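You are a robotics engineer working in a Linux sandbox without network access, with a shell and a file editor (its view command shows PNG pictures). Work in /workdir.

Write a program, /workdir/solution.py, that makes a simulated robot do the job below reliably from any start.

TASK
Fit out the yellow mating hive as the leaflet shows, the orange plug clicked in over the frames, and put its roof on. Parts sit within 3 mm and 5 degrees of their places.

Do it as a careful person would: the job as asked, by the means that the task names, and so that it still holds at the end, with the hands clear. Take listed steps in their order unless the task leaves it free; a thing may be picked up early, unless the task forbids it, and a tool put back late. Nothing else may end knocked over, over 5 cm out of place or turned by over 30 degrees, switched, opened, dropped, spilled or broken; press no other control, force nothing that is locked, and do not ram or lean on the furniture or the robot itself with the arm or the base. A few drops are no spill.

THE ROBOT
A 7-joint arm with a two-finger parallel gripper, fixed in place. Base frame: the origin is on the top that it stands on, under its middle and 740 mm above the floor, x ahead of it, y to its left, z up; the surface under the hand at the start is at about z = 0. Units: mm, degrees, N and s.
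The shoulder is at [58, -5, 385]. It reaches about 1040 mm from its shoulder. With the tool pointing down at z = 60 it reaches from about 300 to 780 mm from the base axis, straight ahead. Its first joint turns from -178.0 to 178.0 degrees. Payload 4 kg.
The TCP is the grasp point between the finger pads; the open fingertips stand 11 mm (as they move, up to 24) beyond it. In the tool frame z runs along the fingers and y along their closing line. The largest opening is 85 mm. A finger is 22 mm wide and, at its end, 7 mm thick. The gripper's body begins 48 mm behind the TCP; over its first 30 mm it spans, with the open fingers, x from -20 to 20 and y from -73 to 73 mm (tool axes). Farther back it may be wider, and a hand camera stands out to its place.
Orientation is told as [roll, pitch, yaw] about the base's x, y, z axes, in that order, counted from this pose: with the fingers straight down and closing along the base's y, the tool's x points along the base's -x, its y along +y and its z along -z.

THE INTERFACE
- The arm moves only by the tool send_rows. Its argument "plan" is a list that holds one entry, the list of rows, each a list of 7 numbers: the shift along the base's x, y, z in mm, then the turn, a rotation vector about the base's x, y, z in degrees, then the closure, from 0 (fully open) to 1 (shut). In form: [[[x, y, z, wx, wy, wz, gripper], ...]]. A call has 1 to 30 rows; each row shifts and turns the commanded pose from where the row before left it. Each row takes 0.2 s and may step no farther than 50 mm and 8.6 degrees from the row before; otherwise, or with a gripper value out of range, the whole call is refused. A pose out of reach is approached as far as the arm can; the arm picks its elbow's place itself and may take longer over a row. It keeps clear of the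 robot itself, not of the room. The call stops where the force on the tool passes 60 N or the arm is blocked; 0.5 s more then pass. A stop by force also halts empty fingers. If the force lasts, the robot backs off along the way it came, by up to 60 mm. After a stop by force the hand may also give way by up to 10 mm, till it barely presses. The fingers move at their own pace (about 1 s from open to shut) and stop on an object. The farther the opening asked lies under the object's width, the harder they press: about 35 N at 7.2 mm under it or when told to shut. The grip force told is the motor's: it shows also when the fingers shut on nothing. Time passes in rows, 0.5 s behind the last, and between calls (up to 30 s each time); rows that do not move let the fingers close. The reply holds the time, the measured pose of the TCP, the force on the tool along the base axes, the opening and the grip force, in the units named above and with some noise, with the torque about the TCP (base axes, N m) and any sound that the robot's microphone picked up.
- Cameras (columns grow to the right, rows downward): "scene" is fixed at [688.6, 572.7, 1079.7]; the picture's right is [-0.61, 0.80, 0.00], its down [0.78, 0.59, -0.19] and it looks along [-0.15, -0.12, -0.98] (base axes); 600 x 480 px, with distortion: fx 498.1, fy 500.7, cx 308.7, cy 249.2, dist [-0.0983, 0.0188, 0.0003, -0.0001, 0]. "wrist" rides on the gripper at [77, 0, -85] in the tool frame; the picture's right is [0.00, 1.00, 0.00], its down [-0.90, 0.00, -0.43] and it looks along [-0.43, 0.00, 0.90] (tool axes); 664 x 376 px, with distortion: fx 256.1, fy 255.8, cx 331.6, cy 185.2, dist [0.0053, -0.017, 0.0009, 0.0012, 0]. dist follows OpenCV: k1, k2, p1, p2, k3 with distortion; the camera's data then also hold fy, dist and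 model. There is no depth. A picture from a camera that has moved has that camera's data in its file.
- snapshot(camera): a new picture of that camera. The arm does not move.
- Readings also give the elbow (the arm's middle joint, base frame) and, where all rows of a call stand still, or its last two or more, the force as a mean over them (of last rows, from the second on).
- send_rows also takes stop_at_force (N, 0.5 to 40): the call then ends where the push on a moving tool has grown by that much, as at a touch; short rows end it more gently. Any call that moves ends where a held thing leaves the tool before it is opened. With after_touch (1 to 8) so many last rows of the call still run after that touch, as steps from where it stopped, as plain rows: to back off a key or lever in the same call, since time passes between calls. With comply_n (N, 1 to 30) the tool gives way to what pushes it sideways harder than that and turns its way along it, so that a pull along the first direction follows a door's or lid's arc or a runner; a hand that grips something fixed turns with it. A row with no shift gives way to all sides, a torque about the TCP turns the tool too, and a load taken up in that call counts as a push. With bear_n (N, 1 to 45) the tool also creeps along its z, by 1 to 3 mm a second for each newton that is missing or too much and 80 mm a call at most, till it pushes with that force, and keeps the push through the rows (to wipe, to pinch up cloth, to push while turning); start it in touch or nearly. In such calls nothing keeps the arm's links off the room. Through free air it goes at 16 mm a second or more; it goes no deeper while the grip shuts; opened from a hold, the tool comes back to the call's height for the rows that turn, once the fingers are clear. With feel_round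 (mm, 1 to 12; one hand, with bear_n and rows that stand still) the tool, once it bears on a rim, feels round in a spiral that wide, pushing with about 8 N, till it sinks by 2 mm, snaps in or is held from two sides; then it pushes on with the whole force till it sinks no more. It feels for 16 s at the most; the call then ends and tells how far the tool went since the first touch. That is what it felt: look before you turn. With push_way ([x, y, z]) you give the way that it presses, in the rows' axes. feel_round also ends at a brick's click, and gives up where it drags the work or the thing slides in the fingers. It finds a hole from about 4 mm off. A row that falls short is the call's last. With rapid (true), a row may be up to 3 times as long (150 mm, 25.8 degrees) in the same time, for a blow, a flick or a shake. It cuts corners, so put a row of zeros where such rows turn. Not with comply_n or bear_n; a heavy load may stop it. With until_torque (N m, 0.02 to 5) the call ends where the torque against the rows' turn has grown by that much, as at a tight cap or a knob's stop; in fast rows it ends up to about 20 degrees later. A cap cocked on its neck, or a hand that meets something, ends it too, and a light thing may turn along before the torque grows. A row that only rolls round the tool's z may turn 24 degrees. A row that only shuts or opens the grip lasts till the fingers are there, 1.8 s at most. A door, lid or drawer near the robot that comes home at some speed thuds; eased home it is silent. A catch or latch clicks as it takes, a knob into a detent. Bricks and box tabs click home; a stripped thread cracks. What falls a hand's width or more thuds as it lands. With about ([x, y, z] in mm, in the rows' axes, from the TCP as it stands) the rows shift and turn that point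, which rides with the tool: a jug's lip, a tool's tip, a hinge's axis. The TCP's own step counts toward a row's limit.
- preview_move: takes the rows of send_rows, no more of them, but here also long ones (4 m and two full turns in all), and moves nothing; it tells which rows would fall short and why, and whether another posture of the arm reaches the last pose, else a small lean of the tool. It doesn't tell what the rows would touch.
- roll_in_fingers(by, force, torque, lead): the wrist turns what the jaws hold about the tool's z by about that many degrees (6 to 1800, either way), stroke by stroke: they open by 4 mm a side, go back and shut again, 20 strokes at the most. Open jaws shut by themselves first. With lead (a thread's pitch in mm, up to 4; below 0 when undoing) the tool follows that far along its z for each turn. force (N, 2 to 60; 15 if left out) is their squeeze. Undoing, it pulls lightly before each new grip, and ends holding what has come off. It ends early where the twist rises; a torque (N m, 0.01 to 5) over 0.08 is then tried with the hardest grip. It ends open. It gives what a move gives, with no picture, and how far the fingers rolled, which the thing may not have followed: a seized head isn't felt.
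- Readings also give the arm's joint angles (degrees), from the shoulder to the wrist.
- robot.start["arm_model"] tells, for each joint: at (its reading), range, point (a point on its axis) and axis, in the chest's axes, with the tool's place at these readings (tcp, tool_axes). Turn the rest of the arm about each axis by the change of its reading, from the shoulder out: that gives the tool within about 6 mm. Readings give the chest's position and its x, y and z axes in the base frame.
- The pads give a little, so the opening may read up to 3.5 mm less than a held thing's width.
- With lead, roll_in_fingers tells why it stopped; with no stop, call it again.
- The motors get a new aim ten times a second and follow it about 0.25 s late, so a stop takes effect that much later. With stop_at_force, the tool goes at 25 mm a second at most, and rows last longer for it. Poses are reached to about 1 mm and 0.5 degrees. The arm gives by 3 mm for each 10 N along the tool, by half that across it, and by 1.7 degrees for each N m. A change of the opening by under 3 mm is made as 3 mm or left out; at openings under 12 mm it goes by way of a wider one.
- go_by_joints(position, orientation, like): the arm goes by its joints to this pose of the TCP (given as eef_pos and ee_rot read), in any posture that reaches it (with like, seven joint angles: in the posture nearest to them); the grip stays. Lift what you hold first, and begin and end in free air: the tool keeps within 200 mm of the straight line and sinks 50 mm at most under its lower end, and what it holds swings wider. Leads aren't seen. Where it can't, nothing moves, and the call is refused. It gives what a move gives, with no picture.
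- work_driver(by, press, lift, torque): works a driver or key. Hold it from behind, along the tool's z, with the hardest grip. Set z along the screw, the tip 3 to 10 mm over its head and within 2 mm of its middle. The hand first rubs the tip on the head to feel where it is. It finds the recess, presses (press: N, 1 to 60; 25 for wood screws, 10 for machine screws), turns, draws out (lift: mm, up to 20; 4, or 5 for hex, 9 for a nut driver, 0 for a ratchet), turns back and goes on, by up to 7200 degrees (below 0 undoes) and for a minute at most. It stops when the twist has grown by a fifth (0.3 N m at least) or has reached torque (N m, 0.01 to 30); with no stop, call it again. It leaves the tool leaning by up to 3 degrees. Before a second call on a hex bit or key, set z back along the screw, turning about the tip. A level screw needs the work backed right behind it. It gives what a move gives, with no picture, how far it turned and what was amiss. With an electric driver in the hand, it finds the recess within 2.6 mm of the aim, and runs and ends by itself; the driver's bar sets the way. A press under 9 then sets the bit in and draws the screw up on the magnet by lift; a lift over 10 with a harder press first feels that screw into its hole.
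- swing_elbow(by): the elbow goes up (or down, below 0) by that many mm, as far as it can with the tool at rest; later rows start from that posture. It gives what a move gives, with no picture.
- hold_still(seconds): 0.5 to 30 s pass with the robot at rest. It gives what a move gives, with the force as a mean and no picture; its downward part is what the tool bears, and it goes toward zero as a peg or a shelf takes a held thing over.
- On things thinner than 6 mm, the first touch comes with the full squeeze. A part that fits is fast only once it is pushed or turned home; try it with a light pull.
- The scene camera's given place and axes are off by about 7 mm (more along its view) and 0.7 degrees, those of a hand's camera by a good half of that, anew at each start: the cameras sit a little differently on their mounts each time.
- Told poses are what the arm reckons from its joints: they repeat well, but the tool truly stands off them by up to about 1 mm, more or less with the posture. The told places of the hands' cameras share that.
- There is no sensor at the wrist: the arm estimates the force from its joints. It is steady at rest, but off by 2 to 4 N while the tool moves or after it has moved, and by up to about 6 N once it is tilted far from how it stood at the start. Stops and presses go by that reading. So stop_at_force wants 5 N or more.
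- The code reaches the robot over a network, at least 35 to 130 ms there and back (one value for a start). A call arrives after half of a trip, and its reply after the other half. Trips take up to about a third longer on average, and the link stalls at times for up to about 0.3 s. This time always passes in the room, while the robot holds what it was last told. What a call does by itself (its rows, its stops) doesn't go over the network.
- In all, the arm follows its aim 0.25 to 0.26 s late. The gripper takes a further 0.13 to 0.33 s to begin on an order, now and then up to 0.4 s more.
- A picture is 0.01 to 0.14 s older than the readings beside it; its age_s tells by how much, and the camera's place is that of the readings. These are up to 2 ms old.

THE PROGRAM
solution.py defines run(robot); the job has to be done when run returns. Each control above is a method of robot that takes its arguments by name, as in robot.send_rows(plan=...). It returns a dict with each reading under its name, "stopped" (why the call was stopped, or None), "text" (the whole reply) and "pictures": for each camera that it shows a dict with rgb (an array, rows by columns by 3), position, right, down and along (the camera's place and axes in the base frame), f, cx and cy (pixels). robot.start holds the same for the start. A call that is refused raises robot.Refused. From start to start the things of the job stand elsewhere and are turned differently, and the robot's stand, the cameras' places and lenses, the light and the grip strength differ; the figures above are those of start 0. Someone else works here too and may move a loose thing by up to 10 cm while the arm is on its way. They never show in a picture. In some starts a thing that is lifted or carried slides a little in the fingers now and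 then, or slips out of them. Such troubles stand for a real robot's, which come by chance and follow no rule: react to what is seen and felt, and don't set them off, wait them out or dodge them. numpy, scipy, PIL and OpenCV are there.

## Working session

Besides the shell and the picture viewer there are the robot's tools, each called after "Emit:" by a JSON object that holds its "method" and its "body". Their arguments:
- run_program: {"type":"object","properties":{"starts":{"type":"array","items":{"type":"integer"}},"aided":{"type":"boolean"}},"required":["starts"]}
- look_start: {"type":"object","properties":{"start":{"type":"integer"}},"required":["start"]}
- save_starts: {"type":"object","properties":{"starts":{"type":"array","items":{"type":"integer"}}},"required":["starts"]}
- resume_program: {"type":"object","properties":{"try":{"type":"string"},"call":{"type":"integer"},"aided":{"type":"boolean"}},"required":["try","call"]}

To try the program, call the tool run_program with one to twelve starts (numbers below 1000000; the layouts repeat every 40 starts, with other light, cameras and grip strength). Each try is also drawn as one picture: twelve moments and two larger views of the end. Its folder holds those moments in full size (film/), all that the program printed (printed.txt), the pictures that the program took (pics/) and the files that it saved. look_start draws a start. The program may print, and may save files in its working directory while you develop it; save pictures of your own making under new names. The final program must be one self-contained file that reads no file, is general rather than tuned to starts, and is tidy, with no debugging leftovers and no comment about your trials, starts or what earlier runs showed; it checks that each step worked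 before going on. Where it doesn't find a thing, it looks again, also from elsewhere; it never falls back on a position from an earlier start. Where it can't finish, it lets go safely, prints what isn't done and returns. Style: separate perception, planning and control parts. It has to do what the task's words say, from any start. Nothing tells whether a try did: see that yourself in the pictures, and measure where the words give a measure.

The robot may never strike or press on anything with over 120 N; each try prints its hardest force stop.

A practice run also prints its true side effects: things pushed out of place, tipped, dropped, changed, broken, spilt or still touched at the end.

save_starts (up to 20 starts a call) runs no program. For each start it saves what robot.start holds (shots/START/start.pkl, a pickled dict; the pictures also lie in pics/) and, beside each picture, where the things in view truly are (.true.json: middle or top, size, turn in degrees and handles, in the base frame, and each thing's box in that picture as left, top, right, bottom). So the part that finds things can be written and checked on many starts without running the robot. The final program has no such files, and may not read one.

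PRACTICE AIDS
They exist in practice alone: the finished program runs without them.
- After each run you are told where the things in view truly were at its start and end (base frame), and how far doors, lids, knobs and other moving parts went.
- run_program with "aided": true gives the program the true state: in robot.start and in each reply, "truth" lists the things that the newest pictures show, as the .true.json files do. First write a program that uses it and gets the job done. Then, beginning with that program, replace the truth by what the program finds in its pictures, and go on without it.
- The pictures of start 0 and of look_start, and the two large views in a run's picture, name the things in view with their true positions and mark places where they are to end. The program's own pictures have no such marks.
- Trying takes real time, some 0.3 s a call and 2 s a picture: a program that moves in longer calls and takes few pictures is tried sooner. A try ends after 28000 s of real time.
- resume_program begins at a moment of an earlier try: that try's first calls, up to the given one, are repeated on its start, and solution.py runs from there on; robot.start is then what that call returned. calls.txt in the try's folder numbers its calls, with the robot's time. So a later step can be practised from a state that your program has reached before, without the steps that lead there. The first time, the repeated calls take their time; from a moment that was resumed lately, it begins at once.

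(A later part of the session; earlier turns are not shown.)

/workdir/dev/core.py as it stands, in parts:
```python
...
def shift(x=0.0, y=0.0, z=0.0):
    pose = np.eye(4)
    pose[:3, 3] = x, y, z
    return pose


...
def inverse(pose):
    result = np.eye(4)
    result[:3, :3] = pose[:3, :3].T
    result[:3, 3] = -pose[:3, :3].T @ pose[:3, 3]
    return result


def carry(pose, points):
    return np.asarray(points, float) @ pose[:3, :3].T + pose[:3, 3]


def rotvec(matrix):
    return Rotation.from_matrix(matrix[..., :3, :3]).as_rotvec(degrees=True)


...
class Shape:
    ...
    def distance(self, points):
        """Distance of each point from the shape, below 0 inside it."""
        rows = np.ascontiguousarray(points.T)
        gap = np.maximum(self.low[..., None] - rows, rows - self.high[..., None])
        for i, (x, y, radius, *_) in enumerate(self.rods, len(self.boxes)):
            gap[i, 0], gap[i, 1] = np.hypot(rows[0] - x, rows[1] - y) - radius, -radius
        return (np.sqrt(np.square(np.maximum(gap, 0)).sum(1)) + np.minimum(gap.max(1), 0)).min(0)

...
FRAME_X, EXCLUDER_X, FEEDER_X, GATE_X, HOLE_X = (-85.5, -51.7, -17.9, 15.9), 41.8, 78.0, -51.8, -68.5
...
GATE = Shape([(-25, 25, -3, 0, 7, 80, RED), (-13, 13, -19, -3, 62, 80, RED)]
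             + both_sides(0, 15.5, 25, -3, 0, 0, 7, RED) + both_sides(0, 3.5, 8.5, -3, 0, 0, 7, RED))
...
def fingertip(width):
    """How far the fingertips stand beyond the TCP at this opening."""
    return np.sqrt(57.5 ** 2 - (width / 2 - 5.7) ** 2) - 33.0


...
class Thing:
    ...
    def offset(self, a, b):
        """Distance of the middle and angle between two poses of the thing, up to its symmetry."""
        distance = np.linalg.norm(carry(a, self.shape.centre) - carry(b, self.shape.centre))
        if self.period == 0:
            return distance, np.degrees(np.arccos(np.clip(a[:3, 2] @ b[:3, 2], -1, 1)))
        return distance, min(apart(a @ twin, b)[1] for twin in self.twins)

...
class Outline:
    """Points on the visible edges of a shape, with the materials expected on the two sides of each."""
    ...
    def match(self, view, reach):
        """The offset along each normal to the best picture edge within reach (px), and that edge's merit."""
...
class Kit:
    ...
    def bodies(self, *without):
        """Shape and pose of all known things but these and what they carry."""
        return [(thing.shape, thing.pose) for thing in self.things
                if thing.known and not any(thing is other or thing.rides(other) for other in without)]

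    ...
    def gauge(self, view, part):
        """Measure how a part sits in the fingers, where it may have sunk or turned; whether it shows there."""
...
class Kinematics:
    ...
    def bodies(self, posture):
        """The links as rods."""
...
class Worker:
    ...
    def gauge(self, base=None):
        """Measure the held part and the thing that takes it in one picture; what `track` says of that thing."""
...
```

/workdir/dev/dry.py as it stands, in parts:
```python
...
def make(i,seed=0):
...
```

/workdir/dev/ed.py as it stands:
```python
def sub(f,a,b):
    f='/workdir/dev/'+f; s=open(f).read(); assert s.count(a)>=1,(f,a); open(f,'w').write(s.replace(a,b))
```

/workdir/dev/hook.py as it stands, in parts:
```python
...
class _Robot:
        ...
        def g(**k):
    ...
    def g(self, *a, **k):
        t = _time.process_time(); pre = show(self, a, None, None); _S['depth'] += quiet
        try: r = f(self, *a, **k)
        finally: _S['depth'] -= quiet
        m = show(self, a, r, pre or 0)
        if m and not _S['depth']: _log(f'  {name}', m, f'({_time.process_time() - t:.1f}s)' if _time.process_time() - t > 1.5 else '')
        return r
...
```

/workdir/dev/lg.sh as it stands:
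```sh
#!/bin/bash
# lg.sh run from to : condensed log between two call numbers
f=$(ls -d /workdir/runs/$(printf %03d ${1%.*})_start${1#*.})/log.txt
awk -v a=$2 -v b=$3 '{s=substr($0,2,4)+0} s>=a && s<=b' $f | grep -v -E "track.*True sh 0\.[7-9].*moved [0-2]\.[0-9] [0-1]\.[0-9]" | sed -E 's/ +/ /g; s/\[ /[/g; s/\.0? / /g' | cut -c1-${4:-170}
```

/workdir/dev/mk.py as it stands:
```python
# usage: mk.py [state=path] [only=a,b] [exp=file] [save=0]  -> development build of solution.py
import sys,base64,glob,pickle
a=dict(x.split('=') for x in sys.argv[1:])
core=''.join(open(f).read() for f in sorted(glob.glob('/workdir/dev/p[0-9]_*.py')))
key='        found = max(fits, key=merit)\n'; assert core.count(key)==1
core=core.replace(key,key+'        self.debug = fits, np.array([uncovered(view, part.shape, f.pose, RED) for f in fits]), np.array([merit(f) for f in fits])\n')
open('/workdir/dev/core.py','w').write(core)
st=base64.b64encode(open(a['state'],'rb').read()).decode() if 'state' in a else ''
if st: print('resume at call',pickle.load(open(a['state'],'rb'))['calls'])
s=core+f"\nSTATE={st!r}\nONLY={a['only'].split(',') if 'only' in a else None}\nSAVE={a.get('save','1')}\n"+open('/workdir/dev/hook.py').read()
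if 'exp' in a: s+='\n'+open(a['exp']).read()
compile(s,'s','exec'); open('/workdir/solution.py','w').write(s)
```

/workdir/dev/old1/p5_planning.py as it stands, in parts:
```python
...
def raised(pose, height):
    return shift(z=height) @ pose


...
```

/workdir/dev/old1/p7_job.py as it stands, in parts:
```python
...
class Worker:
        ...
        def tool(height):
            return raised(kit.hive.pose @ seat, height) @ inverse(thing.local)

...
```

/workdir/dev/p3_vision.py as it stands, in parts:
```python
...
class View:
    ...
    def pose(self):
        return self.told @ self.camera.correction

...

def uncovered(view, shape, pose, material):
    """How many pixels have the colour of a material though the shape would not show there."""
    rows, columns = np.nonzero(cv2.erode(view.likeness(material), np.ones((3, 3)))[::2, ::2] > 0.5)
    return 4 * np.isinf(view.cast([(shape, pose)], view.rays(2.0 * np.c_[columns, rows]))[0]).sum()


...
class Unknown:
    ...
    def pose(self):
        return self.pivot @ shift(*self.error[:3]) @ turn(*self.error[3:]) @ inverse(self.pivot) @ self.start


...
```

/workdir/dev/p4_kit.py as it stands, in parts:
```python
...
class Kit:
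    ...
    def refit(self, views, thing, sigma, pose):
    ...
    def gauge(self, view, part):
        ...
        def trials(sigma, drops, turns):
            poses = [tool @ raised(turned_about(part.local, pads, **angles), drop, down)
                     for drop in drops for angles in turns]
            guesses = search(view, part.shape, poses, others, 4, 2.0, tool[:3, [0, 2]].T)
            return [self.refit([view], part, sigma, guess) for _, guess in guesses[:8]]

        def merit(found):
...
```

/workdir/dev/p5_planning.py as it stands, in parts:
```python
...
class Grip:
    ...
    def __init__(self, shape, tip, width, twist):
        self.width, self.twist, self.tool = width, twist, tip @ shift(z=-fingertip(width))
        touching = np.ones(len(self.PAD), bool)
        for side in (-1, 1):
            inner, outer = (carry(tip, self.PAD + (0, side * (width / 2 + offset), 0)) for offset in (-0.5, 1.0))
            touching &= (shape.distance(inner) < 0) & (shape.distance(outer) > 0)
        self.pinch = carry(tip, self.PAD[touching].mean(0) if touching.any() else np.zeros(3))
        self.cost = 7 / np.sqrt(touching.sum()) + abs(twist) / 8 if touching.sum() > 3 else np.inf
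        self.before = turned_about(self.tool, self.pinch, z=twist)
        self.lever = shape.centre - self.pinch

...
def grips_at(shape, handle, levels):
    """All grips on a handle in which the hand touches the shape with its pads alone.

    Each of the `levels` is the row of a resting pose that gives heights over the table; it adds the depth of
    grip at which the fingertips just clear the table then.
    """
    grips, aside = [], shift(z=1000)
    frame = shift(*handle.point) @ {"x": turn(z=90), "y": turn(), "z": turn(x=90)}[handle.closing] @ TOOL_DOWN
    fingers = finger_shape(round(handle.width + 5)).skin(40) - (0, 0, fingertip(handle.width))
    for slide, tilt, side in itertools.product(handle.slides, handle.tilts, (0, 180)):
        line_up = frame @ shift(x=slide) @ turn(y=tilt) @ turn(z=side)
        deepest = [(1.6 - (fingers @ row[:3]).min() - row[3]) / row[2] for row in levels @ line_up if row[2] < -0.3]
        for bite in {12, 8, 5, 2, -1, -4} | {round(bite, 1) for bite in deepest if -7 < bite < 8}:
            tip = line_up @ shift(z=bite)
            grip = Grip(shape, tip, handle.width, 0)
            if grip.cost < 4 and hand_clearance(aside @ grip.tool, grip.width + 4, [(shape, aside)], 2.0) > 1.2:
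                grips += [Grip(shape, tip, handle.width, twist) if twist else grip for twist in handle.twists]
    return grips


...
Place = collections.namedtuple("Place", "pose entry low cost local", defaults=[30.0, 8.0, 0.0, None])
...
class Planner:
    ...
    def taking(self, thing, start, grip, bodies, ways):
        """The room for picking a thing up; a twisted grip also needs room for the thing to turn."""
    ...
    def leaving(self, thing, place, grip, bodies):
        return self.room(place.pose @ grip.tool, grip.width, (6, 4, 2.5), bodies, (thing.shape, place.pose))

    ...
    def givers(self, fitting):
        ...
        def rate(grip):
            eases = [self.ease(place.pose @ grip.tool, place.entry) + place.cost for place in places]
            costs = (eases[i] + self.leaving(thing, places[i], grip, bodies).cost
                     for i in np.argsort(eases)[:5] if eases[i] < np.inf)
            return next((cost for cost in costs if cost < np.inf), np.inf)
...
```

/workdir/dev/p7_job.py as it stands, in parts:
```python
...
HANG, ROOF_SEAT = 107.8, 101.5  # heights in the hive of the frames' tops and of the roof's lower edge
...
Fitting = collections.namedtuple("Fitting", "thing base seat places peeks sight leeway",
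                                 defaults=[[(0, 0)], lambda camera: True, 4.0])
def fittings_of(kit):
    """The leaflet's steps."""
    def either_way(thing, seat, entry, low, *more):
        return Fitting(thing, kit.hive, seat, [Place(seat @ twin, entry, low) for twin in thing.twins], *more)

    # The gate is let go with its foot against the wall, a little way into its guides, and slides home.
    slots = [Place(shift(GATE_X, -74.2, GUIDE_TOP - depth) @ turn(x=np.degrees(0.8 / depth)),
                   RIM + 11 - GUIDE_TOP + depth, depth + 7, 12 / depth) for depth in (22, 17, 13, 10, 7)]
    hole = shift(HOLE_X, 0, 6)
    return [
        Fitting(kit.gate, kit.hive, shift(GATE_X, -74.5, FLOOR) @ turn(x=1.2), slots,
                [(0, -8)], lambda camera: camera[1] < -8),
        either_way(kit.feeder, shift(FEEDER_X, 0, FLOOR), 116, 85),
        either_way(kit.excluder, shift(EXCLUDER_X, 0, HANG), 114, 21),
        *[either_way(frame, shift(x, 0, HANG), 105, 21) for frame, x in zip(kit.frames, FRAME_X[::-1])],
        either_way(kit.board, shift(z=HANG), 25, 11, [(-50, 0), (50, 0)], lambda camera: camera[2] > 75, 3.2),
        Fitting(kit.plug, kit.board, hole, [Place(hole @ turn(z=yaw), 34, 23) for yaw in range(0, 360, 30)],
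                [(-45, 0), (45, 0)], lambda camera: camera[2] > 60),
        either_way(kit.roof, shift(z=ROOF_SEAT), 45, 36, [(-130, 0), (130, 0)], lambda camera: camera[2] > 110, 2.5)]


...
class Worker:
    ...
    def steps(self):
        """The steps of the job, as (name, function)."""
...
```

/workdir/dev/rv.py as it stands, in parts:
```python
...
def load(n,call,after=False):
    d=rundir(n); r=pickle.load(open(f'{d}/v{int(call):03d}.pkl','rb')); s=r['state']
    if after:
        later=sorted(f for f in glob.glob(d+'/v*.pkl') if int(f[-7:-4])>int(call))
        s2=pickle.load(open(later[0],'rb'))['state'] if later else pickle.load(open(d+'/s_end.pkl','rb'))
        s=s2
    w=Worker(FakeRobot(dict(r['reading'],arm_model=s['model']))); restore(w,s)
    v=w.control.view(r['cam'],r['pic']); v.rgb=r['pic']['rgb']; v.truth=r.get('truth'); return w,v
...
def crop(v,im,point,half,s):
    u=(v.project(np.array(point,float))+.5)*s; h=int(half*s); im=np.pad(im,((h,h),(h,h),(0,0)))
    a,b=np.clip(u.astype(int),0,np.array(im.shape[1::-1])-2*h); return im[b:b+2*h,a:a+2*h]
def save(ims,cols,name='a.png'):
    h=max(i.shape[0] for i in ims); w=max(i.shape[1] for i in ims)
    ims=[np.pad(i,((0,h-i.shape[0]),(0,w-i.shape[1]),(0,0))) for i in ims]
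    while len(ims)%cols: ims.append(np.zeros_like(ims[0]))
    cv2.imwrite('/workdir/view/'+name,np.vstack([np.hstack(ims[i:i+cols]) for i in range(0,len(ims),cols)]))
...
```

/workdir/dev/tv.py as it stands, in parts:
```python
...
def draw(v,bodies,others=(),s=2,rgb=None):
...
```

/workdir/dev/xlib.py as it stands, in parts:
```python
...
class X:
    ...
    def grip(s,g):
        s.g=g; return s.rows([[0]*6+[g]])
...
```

```bash
cd /workdir/dev; sed -n 260,345p p3_vision.py; cat tv.py; cat > g2.py <<'E'
from rv import *
ims=[]
for run,c in (('26.42',145),('26.42',151),('24.20',105)):
    w,v=load(run,c); k=w.kit; P0=k.gate.pose; k.gauge(v,k.gate); fits,unc,m=k.debug
    tr=[np.array(x['centre']) for x in v.truth if 'gate' in x['name']]
    print(run,c)
    for f,u,mm in list(zip(fits,unc,m))[:12]:
        d=inverse(P0)@f.pose; print(f'  sh {f.share:.2f} n {f.count} unc {u} merit {mm:.2f}',d[:3,3].round(1),rotvec(d).round(1),(tr[0]-carry(f.pose,GATE.centre)).round(1) if tr else '')
    for f in (fits[0],fits[int(m.argmax())]):
        im=draw(v,[(GATE,f.pose)],s=4); ims.append(crop(v,im,carry(f.pose,(0,-5,60)),75,4).copy())
save(ims[2:],2)
E
python g2.py
```

```text
def search(view, shape, poses, others, span, gap=3.0, axes=((1, 0, 0), (0, 1, 0))):
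    """Slide each pose by up to `span` along two axes; the best (score, pose) of each, best first."""
    results, axes = [], np.array(axes, float)
    for pose in poses:
        scale = view.scale(carry(pose, shape.centre))
        spacing = np.clip(shape.radius * scale / 14, 2.5, 12)
        outline = Outline(view, shape, pose, others, spacing, gap)
        rows = np.flatnonzero(outline.border)
        if len(rows) < 8:
            continue
        count = int(min(span * scale / (0.7 * gap), 20)) + 1
        grid = np.stack(np.meshgrid(*[np.linspace(-span, span, 2 * count + 1)] * 2), -1).reshape(-1, 2)
        world = carry(pose, outline.points[rows])
        motion = np.stack([view.project(world + axis) - outline.uv[rows] for axis in axes], 1)
        uv = outline.uv[rows, None] + grid @ motion
        inside, outside = (uv + side * gap * outline.normal[rows, None] for side in (-1, 1))
        inner, outer = outline.inner[rows], outline.outer[rows]
        score = view.suits(inner, inside) - 0.7 * view.suits(inner, outside)
        known = np.isin(outer, list(COLOURS))[:, None]
        score = np.where(known, (score + view.suits(outer, outside) - 0.7 * view.suits(outer, inside)) / 2, score)
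        score = (score * view.shows(uv, 0)).sum(0) / (len(rows) + 0.3 * outline.hidden + 4)
        results.append((score.max(), shift(*(grid[score.argmax()] @ axes)) @ pose))
    return sorted(results, key=lambda result: -result[0])


class Unknown:
    """A pose to be fitted: it may leave `start` by steps of size `sigma` along and about the axes of `pivot`."""

    def __init__(self, shape, start, pivot, sigma, others):
        self.shape, self.start, self.pivot, self.others = shape, start, pivot, others
        self.sigma, self.error = np.array(sigma, float), np.zeros(6)

    @property
    def pose(self):
        return self.pivot @ shift(*self.error[:3]) @ turn(*self.error[3:]) @ inverse(self.pivot) @ self.start


def fit(views, unknowns, reaches=(4, 3, 2, 1.5, 1.5), calibrate=False):
    """Move the unknown poses, and with `calibrate` the cameras too, until model edges lie on picture edges."""
    blocks = [(unknown.error, unknown.sigma) for unknown in unknowns]
    cameras = list({view.camera: 0 for view in views if calibrate})
    blocks += [(camera.error, camera.sigma) for camera in cameras]
    column = {id(error): 6 * i for i, (error, _) in enumerate(blocks)}
    pairs = list(itertools.product(views, unknowns))
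    prior = np.concatenate([sigma for _, sigma in blocks] + [np.full(len(pairs), SWELL)]) ** -2.0
    for reach in reaches:
        jacobians, offsets, weights = [], [], []
        for number, (view, unknown) in enumerate(pairs):
            outline = Outline(view, unknown.shape, unknown.pose, unknown.others + view.robot,
                              np.clip(unknown.shape.radius * view.scale(unknown.pose[:3, 3]) / 20, 2.5, 6))
            if len(outline.uv) < 6:
                continue
            offset, merit = outline.match(view, reach)
            world = carry(unknown.pose, outline.points)
            pull = np.stack([np.sum((view.project(world + 0.1 * axis) - outline.uv) * outline.normal, 1) / 0.1
                             for axis in np.eye(3)], 1)
            jacobian = np.zeros((len(world), len(prior)))
            jacobian[:, 6 * len(blocks) + number] = outline.silhouette
            pivot = unknown.pivot @ shift(*unknown.error[:3])
            for error, frame, sign in ((unknown.error, pivot, 1), (view.camera.error, view.pose, -1)):
                if id(error) in column:
                    moment = np.radians(np.cross(world - frame[:3, 3], pull))
                    start = column[id(error)]
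                    jacobian[:, start:start + 6] = sign * np.hstack([pull @ frame[:3, :3], moment @ frame[:3, :3]])
            jacobians.append(jacobian)
            offsets.append(offset)
            weights.append(np.minimum(merit / 0.4, 1) ** 2 * np.where(outline.clean, 1.0, 0.3))
        if not jacobians:
            return
        jacobian, offset, weight = np.vstack(jacobians), np.concatenate(offsets), np.concatenate(weights)
        state, step = np.concatenate([error for error, _ in blocks] + [np.zeros(len(pairs))]), np.zeros(len(prior))
        for tolerance in reach * np.array([0.8, 0.5, 0.35, 0.3]):
            weighted = jacobian.T * (2 * weight / (1 + ((offset - jacobian @ step) / tolerance) ** 2) ** 2)
            step = np.linalg.solve(weighted @ jacobian + np.diag(prior), weighted @ offset - prior * state)
        for i, (error, _) in enumerate(blocks):
            error += step[6 * i:6 * i + 6]
        for camera in cameras:
            camera.correct()


def reconcile(views, sightings, unknown):
    """Find the cameras' errors and the one pose that explain the poses in which a shape seems to stand."""
    cameras = list(dict.fromkeys(view.camera for view in views))
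    points, sigma = unknown.shape.skin(40), np.array([owner.sigma for owner in [unknown] + cameras])
    seen = [view.project(carry(pose, points)) for view, pose in zip(views, sightings)]

import pickle,json,time,sys,glob
from core import *
import meas
np.set_printoptions(precision=2,suppress=True,linewidth=170)
def hand(tool,w): return [(finger_shape(round(w)),tool),(palm_shape(round(w)),tool)]
def xview(run,name,cam,camname='wrist'):
    p=meas.load(run,name,camname); r=pickle.load(open(f'/workdir/runs/{run}/x_{name}.pkl','rb')); w=r.get('gripper_width',85)
    v=View(p,cam,hand(p['tool'],w)[:1],p['tool'] if camname=='wrist' else None); v.rgb=p['rgb']; v.name=p['name']; v.p=p; v.w=w
    return v
GATE_LYING=shift(z=2.9)@turn(x=75.56)
def true_things(th):
    out=[]
    for t in th:
        n=t['name'].split()[-1]; c=t['centre']; Z=turn(z=t['yaw']); P=shift(*c)@Z
        if n=='hive': out.append((n,HIVE,P@shift(0,15,-57)))
        if n=='frame': out.append((n,FRAME,P@shift(z=43)))
        if n=='excluder': out+= [(n,EXCLUDER,P@shift(z=47.3)),('rack',RACK,P@shift(-98,0,-c[2]))]
        if n=='gate': out.append((n,GATE,shift(c[0],c[1],3.5)@Z@turn(x=75.56)@shift(0,9.5,-40)))
        if n=='feeder': out.append((n,FEEDER,P@shift(z=-45)))
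        if n=='board': out.append((n,BOARD,P@shift(z=-c[2])))
        if n=='roof': out.append((n,ROOF,P@shift(z=-31)))
        if n=='plug': out.append((n,PLUG,P@turn(y=90)@shift(z=1.5)))
        if n=='rest': out.append((n,REST,P@shift(z=-12)))
        if n=='leaflet': out.append((n,LEAFLET,P@shift(0,-103,-133)@LEAFLET_LEAN))
    return out
def draw(v,bodies,others=(),s=2,rgb=None):
    im=cv2.resize((v.rgb if rgb is None else rgb)[:,:,::-1],None,fx=s,fy=s,interpolation=cv2.INTER_CUBIC)
    for i,(sh,P) in enumerate(bodies):
        o=Outline(v,sh,P,[b for j,b in enumerate(bodies) if j!=i]+list(others)+v.robot,spacing=8/s)
        if not len(o.uv): continue
        d,m=o.match(v,2.)
        for uv,dd,mm in zip(o.uv,d,m):
            cv2.circle(im,tuple(int(a) for a in np.round((uv+.5)*s-.5)),1,(255,0,255) if mm<.1 else (0,255,0) if abs(dd)<.6 else (0,0,255),-1)
    return im
def wire(v,bodies,im,s,col=(0,255,255)):
    for sh,P in bodies:
        pts,_=Outline.edge_points(sh,carry(inverse(P),v.pose[:3,3]),1.0)
        for uv in v.project(carry(P,pts)):
            a,b=np.round((uv+.5)*s-.5).astype(int)
            if 0<=a<im.shape[1] and 0<=b<im.shape[0]: im[b,a]=col
    return im
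A,B=meas.A,meas.B
def shot(i,camname='scene'):
    r=pickle.load(open(f'/workdir/shots/{i}/start.pkl','rb')); p=r['pictures'][camname]; tool=pose_of_reading(r)
    cam=Camera([7,7,10,.7,.7,.7] if camname=='scene' else [3,3,3,.4,.4,.4])
    v=View(p,cam,hand(tool,85) if camname=='scene' else hand(tool,85)[:1],tool if camname=='wrist' else None); v.rgb=p['rgb']; v.r=r
    return v,true_things(json.load(open(f'/workdir/shots/{i}/pics/000_{camname}.true.json'))['things'])
def true_kit(i):
    r=pickle.load(open(f'/workdir/shots/{i}/start.pkl','rb')); K=Kinematics(r['arm_model'],np.array(r['chest position']))
    th={}
    for c in ('wrist','scene'):
        for n,s,P in true_things(json.load(open(f'/workdir/shots/{i}/pics/000_{c}.true.json'))['things']): th[n]=P
    k=Kit()
    if 'leaflet' not in th:
        v,_=shot(i); k.hive.pose=th['hive']; th['leaflet']=k.find(v,k.leaflet,(k.hive.centre[:2],520)).pose
    for t in k.things[:9]:
        n=t.name.split()[-1]
        if n in th: t.pose=th[n]
    if k.plug.known:
        P=k.plug.pose; k.plug.pose=P
    return k,K,r
def places(k,t,j=0):
    H=k.hive.pose
    if t is k.gate: return [Place(H@shift(GATE_X,-74.35,GUIDE_TOP-d)@turn(x=np.degrees(.8/d)),d+12,12/d) for d in (22,17,13,10,7)]
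    if t is k.plug: return [Place(H@shift(HOLE_X,0,LEDGE+5)@turn(z=a),30) for a in range(0,360,30)]
    loc,e={k.feeder:(shift(FEEDER_X,0,FLOOR),116),k.excluder:(shift(EXCLUDER_X,0,LEDGE),114),k.board:(shift(z=LEDGE),25),k.roof:(shift(z=98),45)}.get(t,(shift(FRAME_X[j],0,LEDGE),105))
    return [Place(H@loc@turn(z=a),e) for a in range(0,360,t.period)]
26.42 145
  sh 0.89 n 100.0 unc 0 merit 0.95 [-0.1  0.  -0.1] [-0.   0.1  0. ] [0.7 0.8 0.4]
  sh 0.92 n 88.0 unc 160 merit 0.74 [0.  9.3 1.8] [ 6.7 -0.   0. ] [ 0.8  5.3 -0.6]
  sh 0.93 n 104.0 unc 160 merit 0.76 [0.  8.3 1.4] [ 6. -0.  0.] [ 0.8  4.8 -0.4]
  sh 0.89 n 99.0 unc 0 merit 0.86 [-0.1  0.1 -0.3] [0. 0. 0.] [0.7 0.8 0.6]
  sh 0.90 n 99.0 unc 0 merit 0.86 [-0.1  0.1 -0.5] [0.  0.1 0. ] [0.7 0.9 0.8]
  sh 0.89 n 100.0 unc 0 merit 0.86 [-0.1  0.1 -0.2] [0.  0.1 0. ] [0.7 0.8 0.5]
  sh 0.68 n 108.0 unc 16 merit 0.61 [ 0.5 -5.2 -4.6] [-4.1 -0.   0. ] [ 1.2 -1.   4.5]
  sh 0.67 n 107.0 unc 20 merit 0.60 [-0.5 -5.2 -4.9] [-4.1  0.   0. ] [ 0.3 -1.   4.9]
  sh 0.64 n 105.0 unc 56 merit 0.52 [ 0.  -5.3 -9.2] [-4.6 -0.1 -0. ] [ 0.8 -0.2  9. ]
26.42 151
  sh 0.73 n 100.0 unc 0 merit 0.79 [-0.1  0.   0. ] [0. 0. 0.] [ 0.2 -0.1  0.2]
  sh 0.80 n 64.0 unc 0 merit 0.66 [ 0.  17.7  6.3] [13.2 -0.   0. ] [ 0.3  8.3 -3.7]
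  sh 0.89 n 98.0 unc 0 merit 0.81 [ 0.  10.3  2.8] [ 7.6 -0.   0. ] [ 0.3  4.9 -1.4]
  sh 0.89 n 89.0 unc 0 merit 0.82 [0.  8.3 1.8] [ 6.1 -0.   0. ] [ 0.3  4.  -0.7]
  sh 0.90 n 96.0 unc 0 merit 0.82 [ 0.  10.5  2.3] [ 7.7 -0.   0. ] [ 0.3  5.  -0.9]
  sh 0.77 n 64.0 unc 0 merit 0.65 [ 0.  15.3  4.5] [11.3 -0.   0. ] [ 0.3  7.3 -2.4]
  sh 0.89 n 102.0 unc 0 merit 0.83 [0.  8.3 2. ] [ 6. -0. -0.] [ 0.3  3.9 -0.9]
  sh 0.90 n 90.0 unc 0 merit 0.82 [0.  9.3 2.2] [ 6.8 -0.   0. ] [ 0.3  4.4 -1. ]
  sh 0.72 n 100.0 unc 0 merit 0.69 [-0.   0.1 -0.3] [0.1 0.  0. ] [0.2 0.  0.6]
24.20 105
  sh 0.78 n 101.0 unc 156 merit 0.73 [ 0.  -0.2 -0.1] [-0.1  0.  -0. ] [ 0.3 -1.2 -1.4]
  sh 0.89 n 93.0 unc 232 merit 0.66 [-0.   8.6  1.6] [6.3 0.  0.1] [ 4.6 -0.3 -2.2]
  sh 0.88 n 97.0 unc 92 merit 0.75 [-0.   8.7  1.9] [6.4 0.  0.1] [ 4.6 -0.3 -2.5]
  sh 0.77 n 100.0 unc 156 merit 0.63 [ 0.  -0.3  0.3] [-0.2  0.  -0. ] [ 0.2 -1.3 -1.7]
  sh 0.78 n 101.0 unc 156 merit 0.64 [ 0.1 -0.1 -0.5] [-0.1  0.  -0. ] [ 0.5 -1.2 -0.9]
  sh 0.73 n 69.0 unc 68 merit 0.58 [-0.  13.7  3.3] [10.1  0.   0.1] [ 7.   0.1 -3.2]
  sh 0.88 n 96.0 unc 76 merit 0.76 [-0.   9.6  1.7] [7.  0.  0.2] [ 5.1 -0.3 -2.2]
  sh 0.88 n 88.0 unc 232 merit 0.66 [-0.   8.5  1.4] [6.2 0.  0.1] [ 4.5 -0.4 -2.1]
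  sh 0.89 n 100.0 unc 232 merit 0.68 [-0.   6.4  1.2] [4.7 0.  0.1] [ 3.5 -0.6 -2.1]
```

View /workdir/view/a.png

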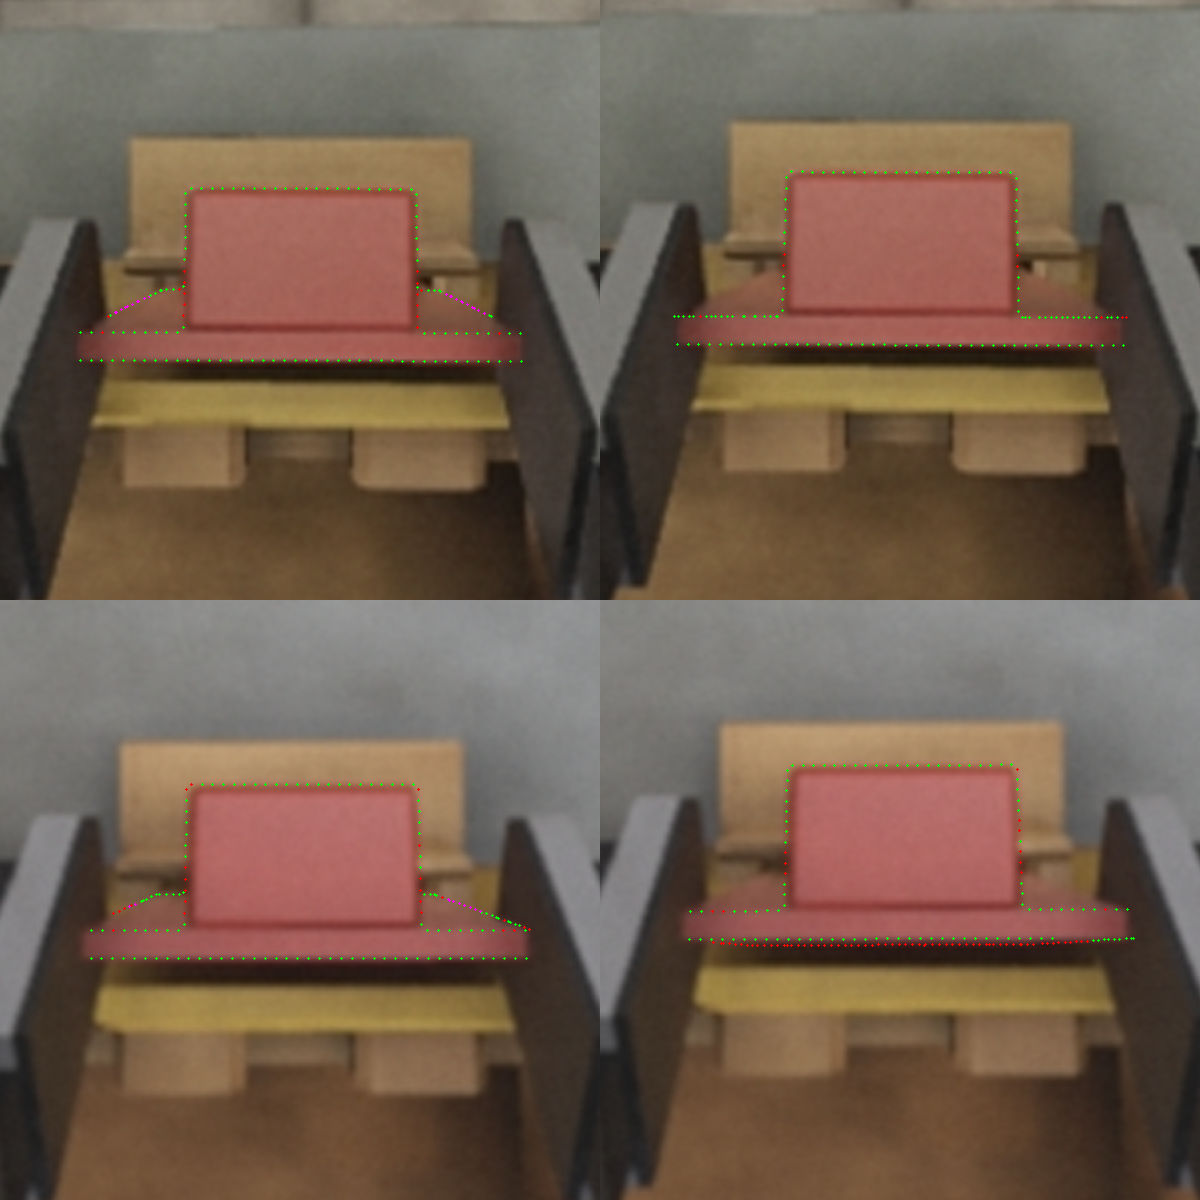

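```bash
cd /workdir/dev; cat > g3.py <<'E'
# replay all gauges of some runs: the chosen fit, its novelty, and the true errors of it and of the unchanged one
from rv import *
def novelty(v,shape,P,Q,others):
    a,b=(Outline(v,shape,p,others,s).uv for p,s in ((P,3),(Q,1)))
    return (cdist(a,b).min(1)>1.1).mean() if len(a) and len(b) else 1
for d in sorted(sum((glob.glob(f'/workdir/runs/{r}') for r in sys.argv[1:]),[])):
    for l in open(d+'/log.txt'):
        m=re.match(r'\[\s*(\d+).*gauge (.*?) (True|False) pick (\d+)',l)
        if not m or m[4]=='0' or int(m[1])>999: continue
        n=d.split('/')[-1]; w,v=load(f'{int(n[:3])}.{n[9:]}',m[1]); k=w.kit; t=w.held
        if t is None or not v.truth: continue
        k.gauge(v,t); fits,unc,me=k.debug; b=fits[int(me.argmax())]
        e=[truth for truth in (min((np.array(x['centre'])-carry(f.pose,t.shape.centre) for x in v.truth if x['name'].split()[-1] in t.name.split() and 'rest' not in x['name']),key=np.linalg.norm,default=None) for f in (fits[0],b))]
        if e[0] is None: continue
        print(n,m[1],t.name,f'sh {fits[0].share:.2f} {b.share:.2f} nov {novelty(v,t.shape,b.pose,fits[0].pose,k.bodies(t)+v.robot):.2f} d {np.round(t.offset(b.pose,fits[0].pose),1)} err {np.linalg.norm(e[0]):.1f} {np.linalg.norm(e[1]):.1f}',flush=True)
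E
export OMP_NUM_THREADS=1; python g3.py '02[3-6]*' 2>&1 | tail -50
```

```text
023_start20 143 feeder sh 0.56 0.83 nov 0.64 d [4.2 2.4] err 5.0 1.6
023_start20 161 feeder sh 0.10 0.93 nov 0.88 d [9.8 1.3] err 10.5 1.0
023_start38 448 plug sh 0.66 0.83 nov 0.00 d [3.9 1.6] err 0.9 4.0
024_start13 352 gate sh 0.86 0.85 nov 0.24 d [2.1 4.2] err 2.3 1.3
024_start13 410 gate sh 0.86 0.86 nov 0.24 d [2.5 4.2] err 1.9 1.3
024_start13 439 gate sh 0.86 0.84 nov 0.24 d [3.3 4.7] err 1.7 2.2
024_start20 105 gate sh 0.78 0.88 nov 0.00 d [4.9 7.2] err 1.9 5.5
024_start20 112 gate sh 0.69 0.93 nov 0.83 d [7.7 0.3] err 7.9 2.6
026_start42 151 gate sh 0.73 0.89 nov 0.00 d [4.2 6. ] err 0.3 4.0
026_start45 668 frame 1 sh 0.54 0.87 nov 0.61 d [7.3 3.1] err 6.4 4.7
026_start49 427 plug sh 0.71 0.82 nov 0.33 d [1.2 1.1] err 1.5 0.9
026_start54 454 plug sh 0.55 0.67 nov 0.62 d [0.8 3.5] err 1.9 1.2
026_start57 566 crown board sh 0.76 0.85 nov 0.16 d [2.3 1.1] err 2.2 0.9
```

```bash
cd /workdir/dev; python - <<'E'
from ed import sub
sub('p3_vision.py','''def uncovered(view''','''def novelty(view, shape, pose, old, others):
    """The share of a shape's outline that lies off the outline that it has in an old pose."""
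    new, known = Outline(view, shape, pose, others, 3).uv, Outline(view, shape, old, others, 1).uv
    return (cdist(new, known).min(1) > 1.1).mean() if len(new) and len(known) else 1.0


def uncovered(view''')
sub('p4_kit.py','''            return [self.refit([view], part, sigma, guess) for _, guess in guesses[:8]]
''','''            moved = (self.refit([view], part, sigma, guess) for _, guess in guesses[:8])
            return [found for found in moved if novelty(view, part.shape, found.pose, fits[0].pose, others) > 0.08]
''')
sub('p5_planning.py','''        self.cost = 7 / np.sqrt(touching.sum()) + abs(twist) / 8 if touching.sum() > 3 else np.inf
''','''        self.cost = np.inf
        if touching.sum() > 3:  # small pads and a shallow hold are poor
            self.cost = 7 / np.sqrt(touching.sum()) + max(14 + self.PAD[touching, 2].min(), 0) / 7 + abs(twist) / 8
''')
sub('p5_planning.py','if grip.cost < 4 and hand_clearance','if grip.cost < np.inf and hand_clearance')
sub('p7_job.py','''    def either_way(thing, seat, entry, low, *more):
        return Fitting(thing, kit.hive, seat, [Place(seat @ twin, entry, low) for twin in thing.twins], *more)
''','''    def either_way(thing, seat, entry, low, *more, falls=(0,)):
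        places = [Place(raised(seat, fall) @ twin, entry - fall, low - fall, fall / 40)
                  for fall in falls for twin in thing.twins]
        return Fitting(thing, kit.hive, seat, places, *more)
''')
sub('p7_job.py','''        either_way(kit.excluder, shift(EXCLUDER_X, 0, HANG), 114, 21),
''','''        # Fingers that hold the excluder well have no room beside the feeder, so it slides the last of its way.
        either_way(kit.excluder, shift(EXCLUDER_X, 0, HANG), 114, 21, falls=(0, 5.5, 8.5)),
''')
E
python mk.py; sed -n 60,100p dry.py; cat par.sh; cat > g4.py <<'E'
from dry import *
def hold(g,shape):
    tip=g.tool@shift(z=fingertip(g.width)); t=np.ones(len(g.PAD),bool)
    for s in (-1,1):
        a,b=(carry(tip,g.PAD+(0,s*(g.width/2+o),0)) for o in (-.5,1.)); t&=(shape.distance(a)<0)&(shape.distance(b)>0)
    return -g.PAD[t,2].min(),t.sum()
_l=Worker.lift
def lift(s,t,p):
    T=p.start@p.grip.tool; U=p.place.pose@p.grip.tool
    print('  ',t.name,'w',p.grip.width,'hold/n',*hold(p.grip,t.shape),f'tilt {np.degrees(np.arccos(-T[2,2])):.0f}->{np.degrees(np.arccos(-U[2,2])):.0f} entry',p.place.entry,'open',p.taking.opening,p.leaving.opening); _l(s,t,p)
Worker.lift=lift
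for i in sys.argv[1:]:
    w=make(int(i)); w=w[0] if isinstance(w,tuple) else w; print(i)
    for n,f in w.steps(): f()
E
tail -5 dry.py | head -1; grep -n "__main__" dry.py
```

```text
                for _ in range(30):
                    P=shift(*carry(turn(z=rng.uniform(0,360)),(rng.uniform(20,100),0,0)))@turned_about(t.pose,t.centre,z=rng.uniform(-15,15))
                    c=carry(P,t.shape.centre)
                    if np.hypot(*c[:2])<max(np.hypot(*t.centre[:2])+10,600) and clearance(carry(P,w.kit.laden(t).skin(8)),w.kit.obstacles(t),20.,False)>15 and w.kit.inland(c)>min(30,w.kit.inland(t.centre)-30): t.pose=P; break
    return w,R
def go(w,R,tag):
    out=''; t0=time.time()
    for name,step in w.steps():
        t=getattr(w.kit,name.split()[-1],None)
        if isinstance(t,Thing) and not t.known: t.carrier=w.kit.hive; f=[f for f in fittings_of(w.kit) if f.thing is t][0]; t.carrier,t.local,t.sure=f.base,f.seat,True; out+=f' |{name} unknown'; continue
        R.ev=[]; t1=time.time()
        try: step()
        except Trouble as e: out+=f' |{name} FAIL {e} {R.ev}'; break
        ev=[e for e in R.ev if e!='swing']
        if ev or time.time()-t1>20: out+=f' |{name} {" ".join(ev)} {time.time()-t1:.0f}s'
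    print(f'{tag} [{time.time()-t0:.0f}s]',out,flush=True)
if __name__=='__main__':
    import os; seed=int(os.environ.get('SEED',0))
    for i in map(int,sys.argv[1:]): go(*make(i,seed),i)
#!/bin/bash
export OMP_NUM_THREADS=1 OPENBLAS_NUM_THREADS=1; (python $1 $(seq 0 2 39) > /tmp/a.txt 2>&1 & python $1 $(seq 1 2 39) > /tmp/b.txt 2>&1; wait); sort -s -n -k1,1 /tmp/a.txt /tmp/b.txt
        if ev or time.time()-t1>20: out+=f' |{name} {" ".join(ev)} {time.time()-t1:.0f}s'
76:if __name__=='__main__':
```

```bash
cd /workdir/dev; sed -i 's/for i in np.argsort(eases)\[:5\] if/for i in np.argsort(eases)[:6] if/' p5_planning.py; python mk.py; export OMP_NUM_THREADS=1; (python g4.py 1 2 > /tmp/a.txt & python g4.py 17 14 > /tmp/b.txt; wait); cat /tmp/a.txt /tmp/b.txt
```

```text
1
   gate w 50 hold/n 15.0 14 tilt 41->28 entry 80.0 open 68 62
   feeder w 12 hold/n 19.0 78 tilt 5->5 entry 116 open 30 24
   excluder w 8 hold/n 11.0 54 tilt 10->10 entry 105.5 open 26 20
   frame 1 w 14 hold/n 15.0 58 tilt 15->15 entry 105 open 32 19.0
   frame 2 w 14 hold/n 15.0 58 tilt 15->15 entry 105 open 32 26
   frame 3 w 14 hold/n 15.0 58 tilt 15->15 entry 105 open 32 26
   frame 4 w 14 hold/n 7.0 39 tilt 5->5 entry 105 open 32 19.0
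   crown board w 76 hold/n 13.0 39 tilt 30->30 entry 25 open 85 85
   plug w 27.5 hold/n 13.0 30 tilt 10->37 entry 30.0 open 45.5 39.5
   plug w 27.5 hold/n 11.0 23 tilt 53->10 entry 34 open 45.5 39.5
   roof w 18 hold/n 23.0 72 tilt 50->50 entry 45 open 36 30
2
   gate w 50 hold/n 15.0 20 tilt 16->16 entry 30.0 open 68 62
   gate w 50 hold/n 15.0 14 tilt 41->28 entry 80.0 open 68 62
   feeder w 12 hold/n 15.0 78 tilt 5->5 entry 116 open 30 24
   excluder w 8 hold/n 9.0 55 tilt nan->nan entry 105.5 open 26 20
   frame 1 w 14 hold/n 15.0 58 tilt 15->15 entry 105 open 32 19.0
   frame 2 w 14 hold/n 15.0 58 tilt 15->15 entry 105 open 32 26
   frame 3 w 14 hold/n 15.0 58 tilt 15->15 entry 105 open 32 26
   frame 4 w 14 hold/n 7.0 39 tilt 10->10 entry 105 open 32 19.0
   crown board w 76 hold/n 13.0 36 tilt 25->25 entry 30.0 open 85 85
   crown board w 12 hold/n 15.0 83 tilt 5->5 entry 25 open 30 24
   plug w 27.5 hold/n 5.0 9 tilt 45->45 entry 34 open 45.5 39.5
   roof w 18 hold/n 23.0 72 tilt 50->50 entry 45 open 78 30
17
   gate w 50 hold/n 17.0 18 tilt 6->6 entry 30.0 open 68 62
   gate w 50 hold/n 15.0 14 tilt 41->28 entry 80.0 open 68 62
   feeder w 12 hold/n 19.0 78 tilt 5->5 entry 116 open 30 24
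   excluder w 8 hold/n 11.0 54 tilt 10->10 entry 105.5 open 26 20
   frame 1 w 14 hold/n 15.0 58 tilt 15->15 entry 105 open 32 19.0
   frame 2 w 14 hold/n 17.0 56 tilt 5->5 entry 105 open 32 22
   frame 3 w 14 hold/n 15.0 58 tilt 15->15 entry 105 open 32 26
   frame 4 w 14 hold/n 7.0 39 tilt 10->10 entry 105 open 32 19.0
   crown board w 76 hold/n 13.0 39 tilt 30->30 entry 25 open 85 85
   plug w 27.5 hold/n 9.0 17 tilt 60->30 entry 34 open 45.5 39.5
   roof w 18 hold/n 23.0 72 tilt 50->50 entry 45 open 36 30
14
   gate w 50 hold/n 9.0 22 tilt 14->14 entry 30.0 open 68 62
   gate w 50 hold/n 15.0 14 tilt 41->28 entry 80.0 open 68 62
   feeder w 12 hold/n 23.0 82 tilt 20->20 entry 116 open 30 24
   excluder w 8 hold/n 11.0 54 tilt 10->10 entry 105.5 open 26 20
   frame 1 w 14 hold/n 15.0 58 tilt 15->15 entry 105 open 32 19.0
   frame 2 w 14 hold/n 15.0 58 tilt 15->15 entry 105 open 32 26
   frame 3 w 14 hold/n 15.0 58 tilt 15->15 entry 105 open 32 26
   frame 4 w 14 hold/n 7.0 39 tilt 5->5 entry 105 open 32 19.0
   crown board w 76 hold/n 15.0 46 tilt 15->15 entry 25 open 85 85
   plug w 27.5 hold/n 13.0 30 tilt 15->12 entry 30.0 open 45.5 39.5
   plug w 27.5 hold/n 11.0 22 tilt 48->15 entry 34 open 45.5 39.5
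   roof w 18 hold/n 21.0 87 tilt 35->35 entry 45 open 36 30/workdir/dev/g4.py:10: RuntimeWarning: invalid value encountered in arccos
  print('  ',t.name,'w',p.grip.width,'hold/n',*hold(p.grip,t.shape),f'tilt {np.degrees(np.arccos(-T[2,2])):.0f}->{np.degrees(np.arccos(-U[2,2])):.0f} entry',p.place.entry,'open',p.taking.opening,p.leaving.opening); _l(s,t,p)
```

```bash
cd /workdir/dev; ./lg.sh 26.55 150 260 170 | grep -v -E "None sh|track (hive|roof|leaflet|plug|crown|feeder|plug)" | head -50; python rv.py 26.55 1 2 - 0 159r 162r 165r 168r
```

```text
[154 213s] set_opening width 8.2 F [0.3, -1.0, 0.3] 
[155 215s] > insert excluder
[156 215s] ! send_rows {} stopped in row 1: the held thing left the tool [] F [0.7, -1.2, -3.2] z 197.9
[156 216s] TROUBLE it slipped out of the fingers
[156 216s] > doubt excluder
[159 217s] > hunt excluder
[159 217s] > examine 
[162 220s] track rack W True sh 0.47 n 144 moved 0.4 0.1 
[165 225s] track rack W True sh 0.65 n 119 moved 1.2 0.3 
[168 229s] track rack W True sh 0.49 n 124 moved 0.8 0.5 
[168 229s] seek frame 4 none (6.6s)
[168 229s] seek excluder none (9.2s)
[173 260s] seek frame 4 sh 0.59 n 655 at [345.4 549.8 50.7] up [0.05, -0.01, 1.0] TRUE[-11.4 1.2 -0.7] (10.2s)
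[173 260s] seek excluder none (10.7s)
[173 260s] seek frame 4 none (7.7s)
[173 260s] seek excluder none (11.2s)
[177 295s] track rack W True sh 0.53 n 163 moved 1.7 0.6 
[177 295s] seek frame 4 sh 0.59 n 742 at [332.9 550.3 49.6] up [-0.33, 0.01, 0.94] TRUE[1.1 0.7 0.4] (12.9s)
[177 295s] seek excluder none (11.4s)
[177 295s] seek frame 4 sh 0.62 n 1092 at [253.7 547.6 49.5] up [-0.32, 0.0, 0.95] TRUE[0.3 0.4 0.5] (13.3s)
[177 295s] seek excluder none (11.9s)
[177 295s] seek frame 4 sh 0.81 n 573 at [293 548.7 49.8] up [-0.33, 0.0, 0.94] TRUE[1 0.3 0.2] (9.3s)
[177 295s] seek excluder none (12.9s)
[177 295s] seek frame 4 none (8.6s)
[177 295s] seek excluder none (13.4s)
[177 295s] > examine 
[188 338s] seek frame 4 none (3.0s)
[188 338s] seek excluder none (8.5s)
[194 363s] seek frame 4 none (3.4s)
[194 363s] seek excluder none (9.6s)
[197 382s] seek frame 4 none (3.6s)
[197 382s] seek excluder none (9.9s)
[200 401s] > examine 
[203 404s] track rack W True sh 0.58 n 132 moved 2 0.2 
[206 409s] track rack W True sh 0.56 n 168 moved 1.4 0.5 
[209 413s] track rack W True sh 0.54 n 153 moved 1.1 0.2 
[209 413s] seek frame 4 none (4.4s)
[209 413s] seek excluder none (8.8s)
[213 438s] track rack W True sh 0.59 n 168 moved 0.5 0.3 
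[213 438s] seek frame 4 none (4.3s)
[213 438s] seek excluder none (10.3s)
[216 457s] track rack W True sh 0.56 n 137 moved 0.7 0.2 
[216 457s] seek frame 4 none (6.1s)
[216 457s] seek excluder sh 0.26 n 784 at [202.8 533.6 68.4] up [0.32, -0.14, -0.94] TRUE[-9.8 -0.6 -5.4] (10.2s)
[218 475s] find excluder S sh 0.45 n 96 [1140.7 601.1 3.1] (3.0s)
[221 481s] find excluder W sh 0.41 n 63 [-106.6 227.3 3.1] (3.1s)
[224 488s] find excluder W sh 0.52 n 32 [293.8 180.2 62.2] (1.9s)
[224 488s] > inspect excluder
[228 495s] find excluder W sh 0.00 n 0 NONE 
[231 499s] find excluder W sh 0.00 n 0 NONE 
```

```bash
cd /workdir/dev; python rv.py 26.55 1 2 - 0 162r 165r 168r 173r 177r 216r
```

```text
(no output)
```

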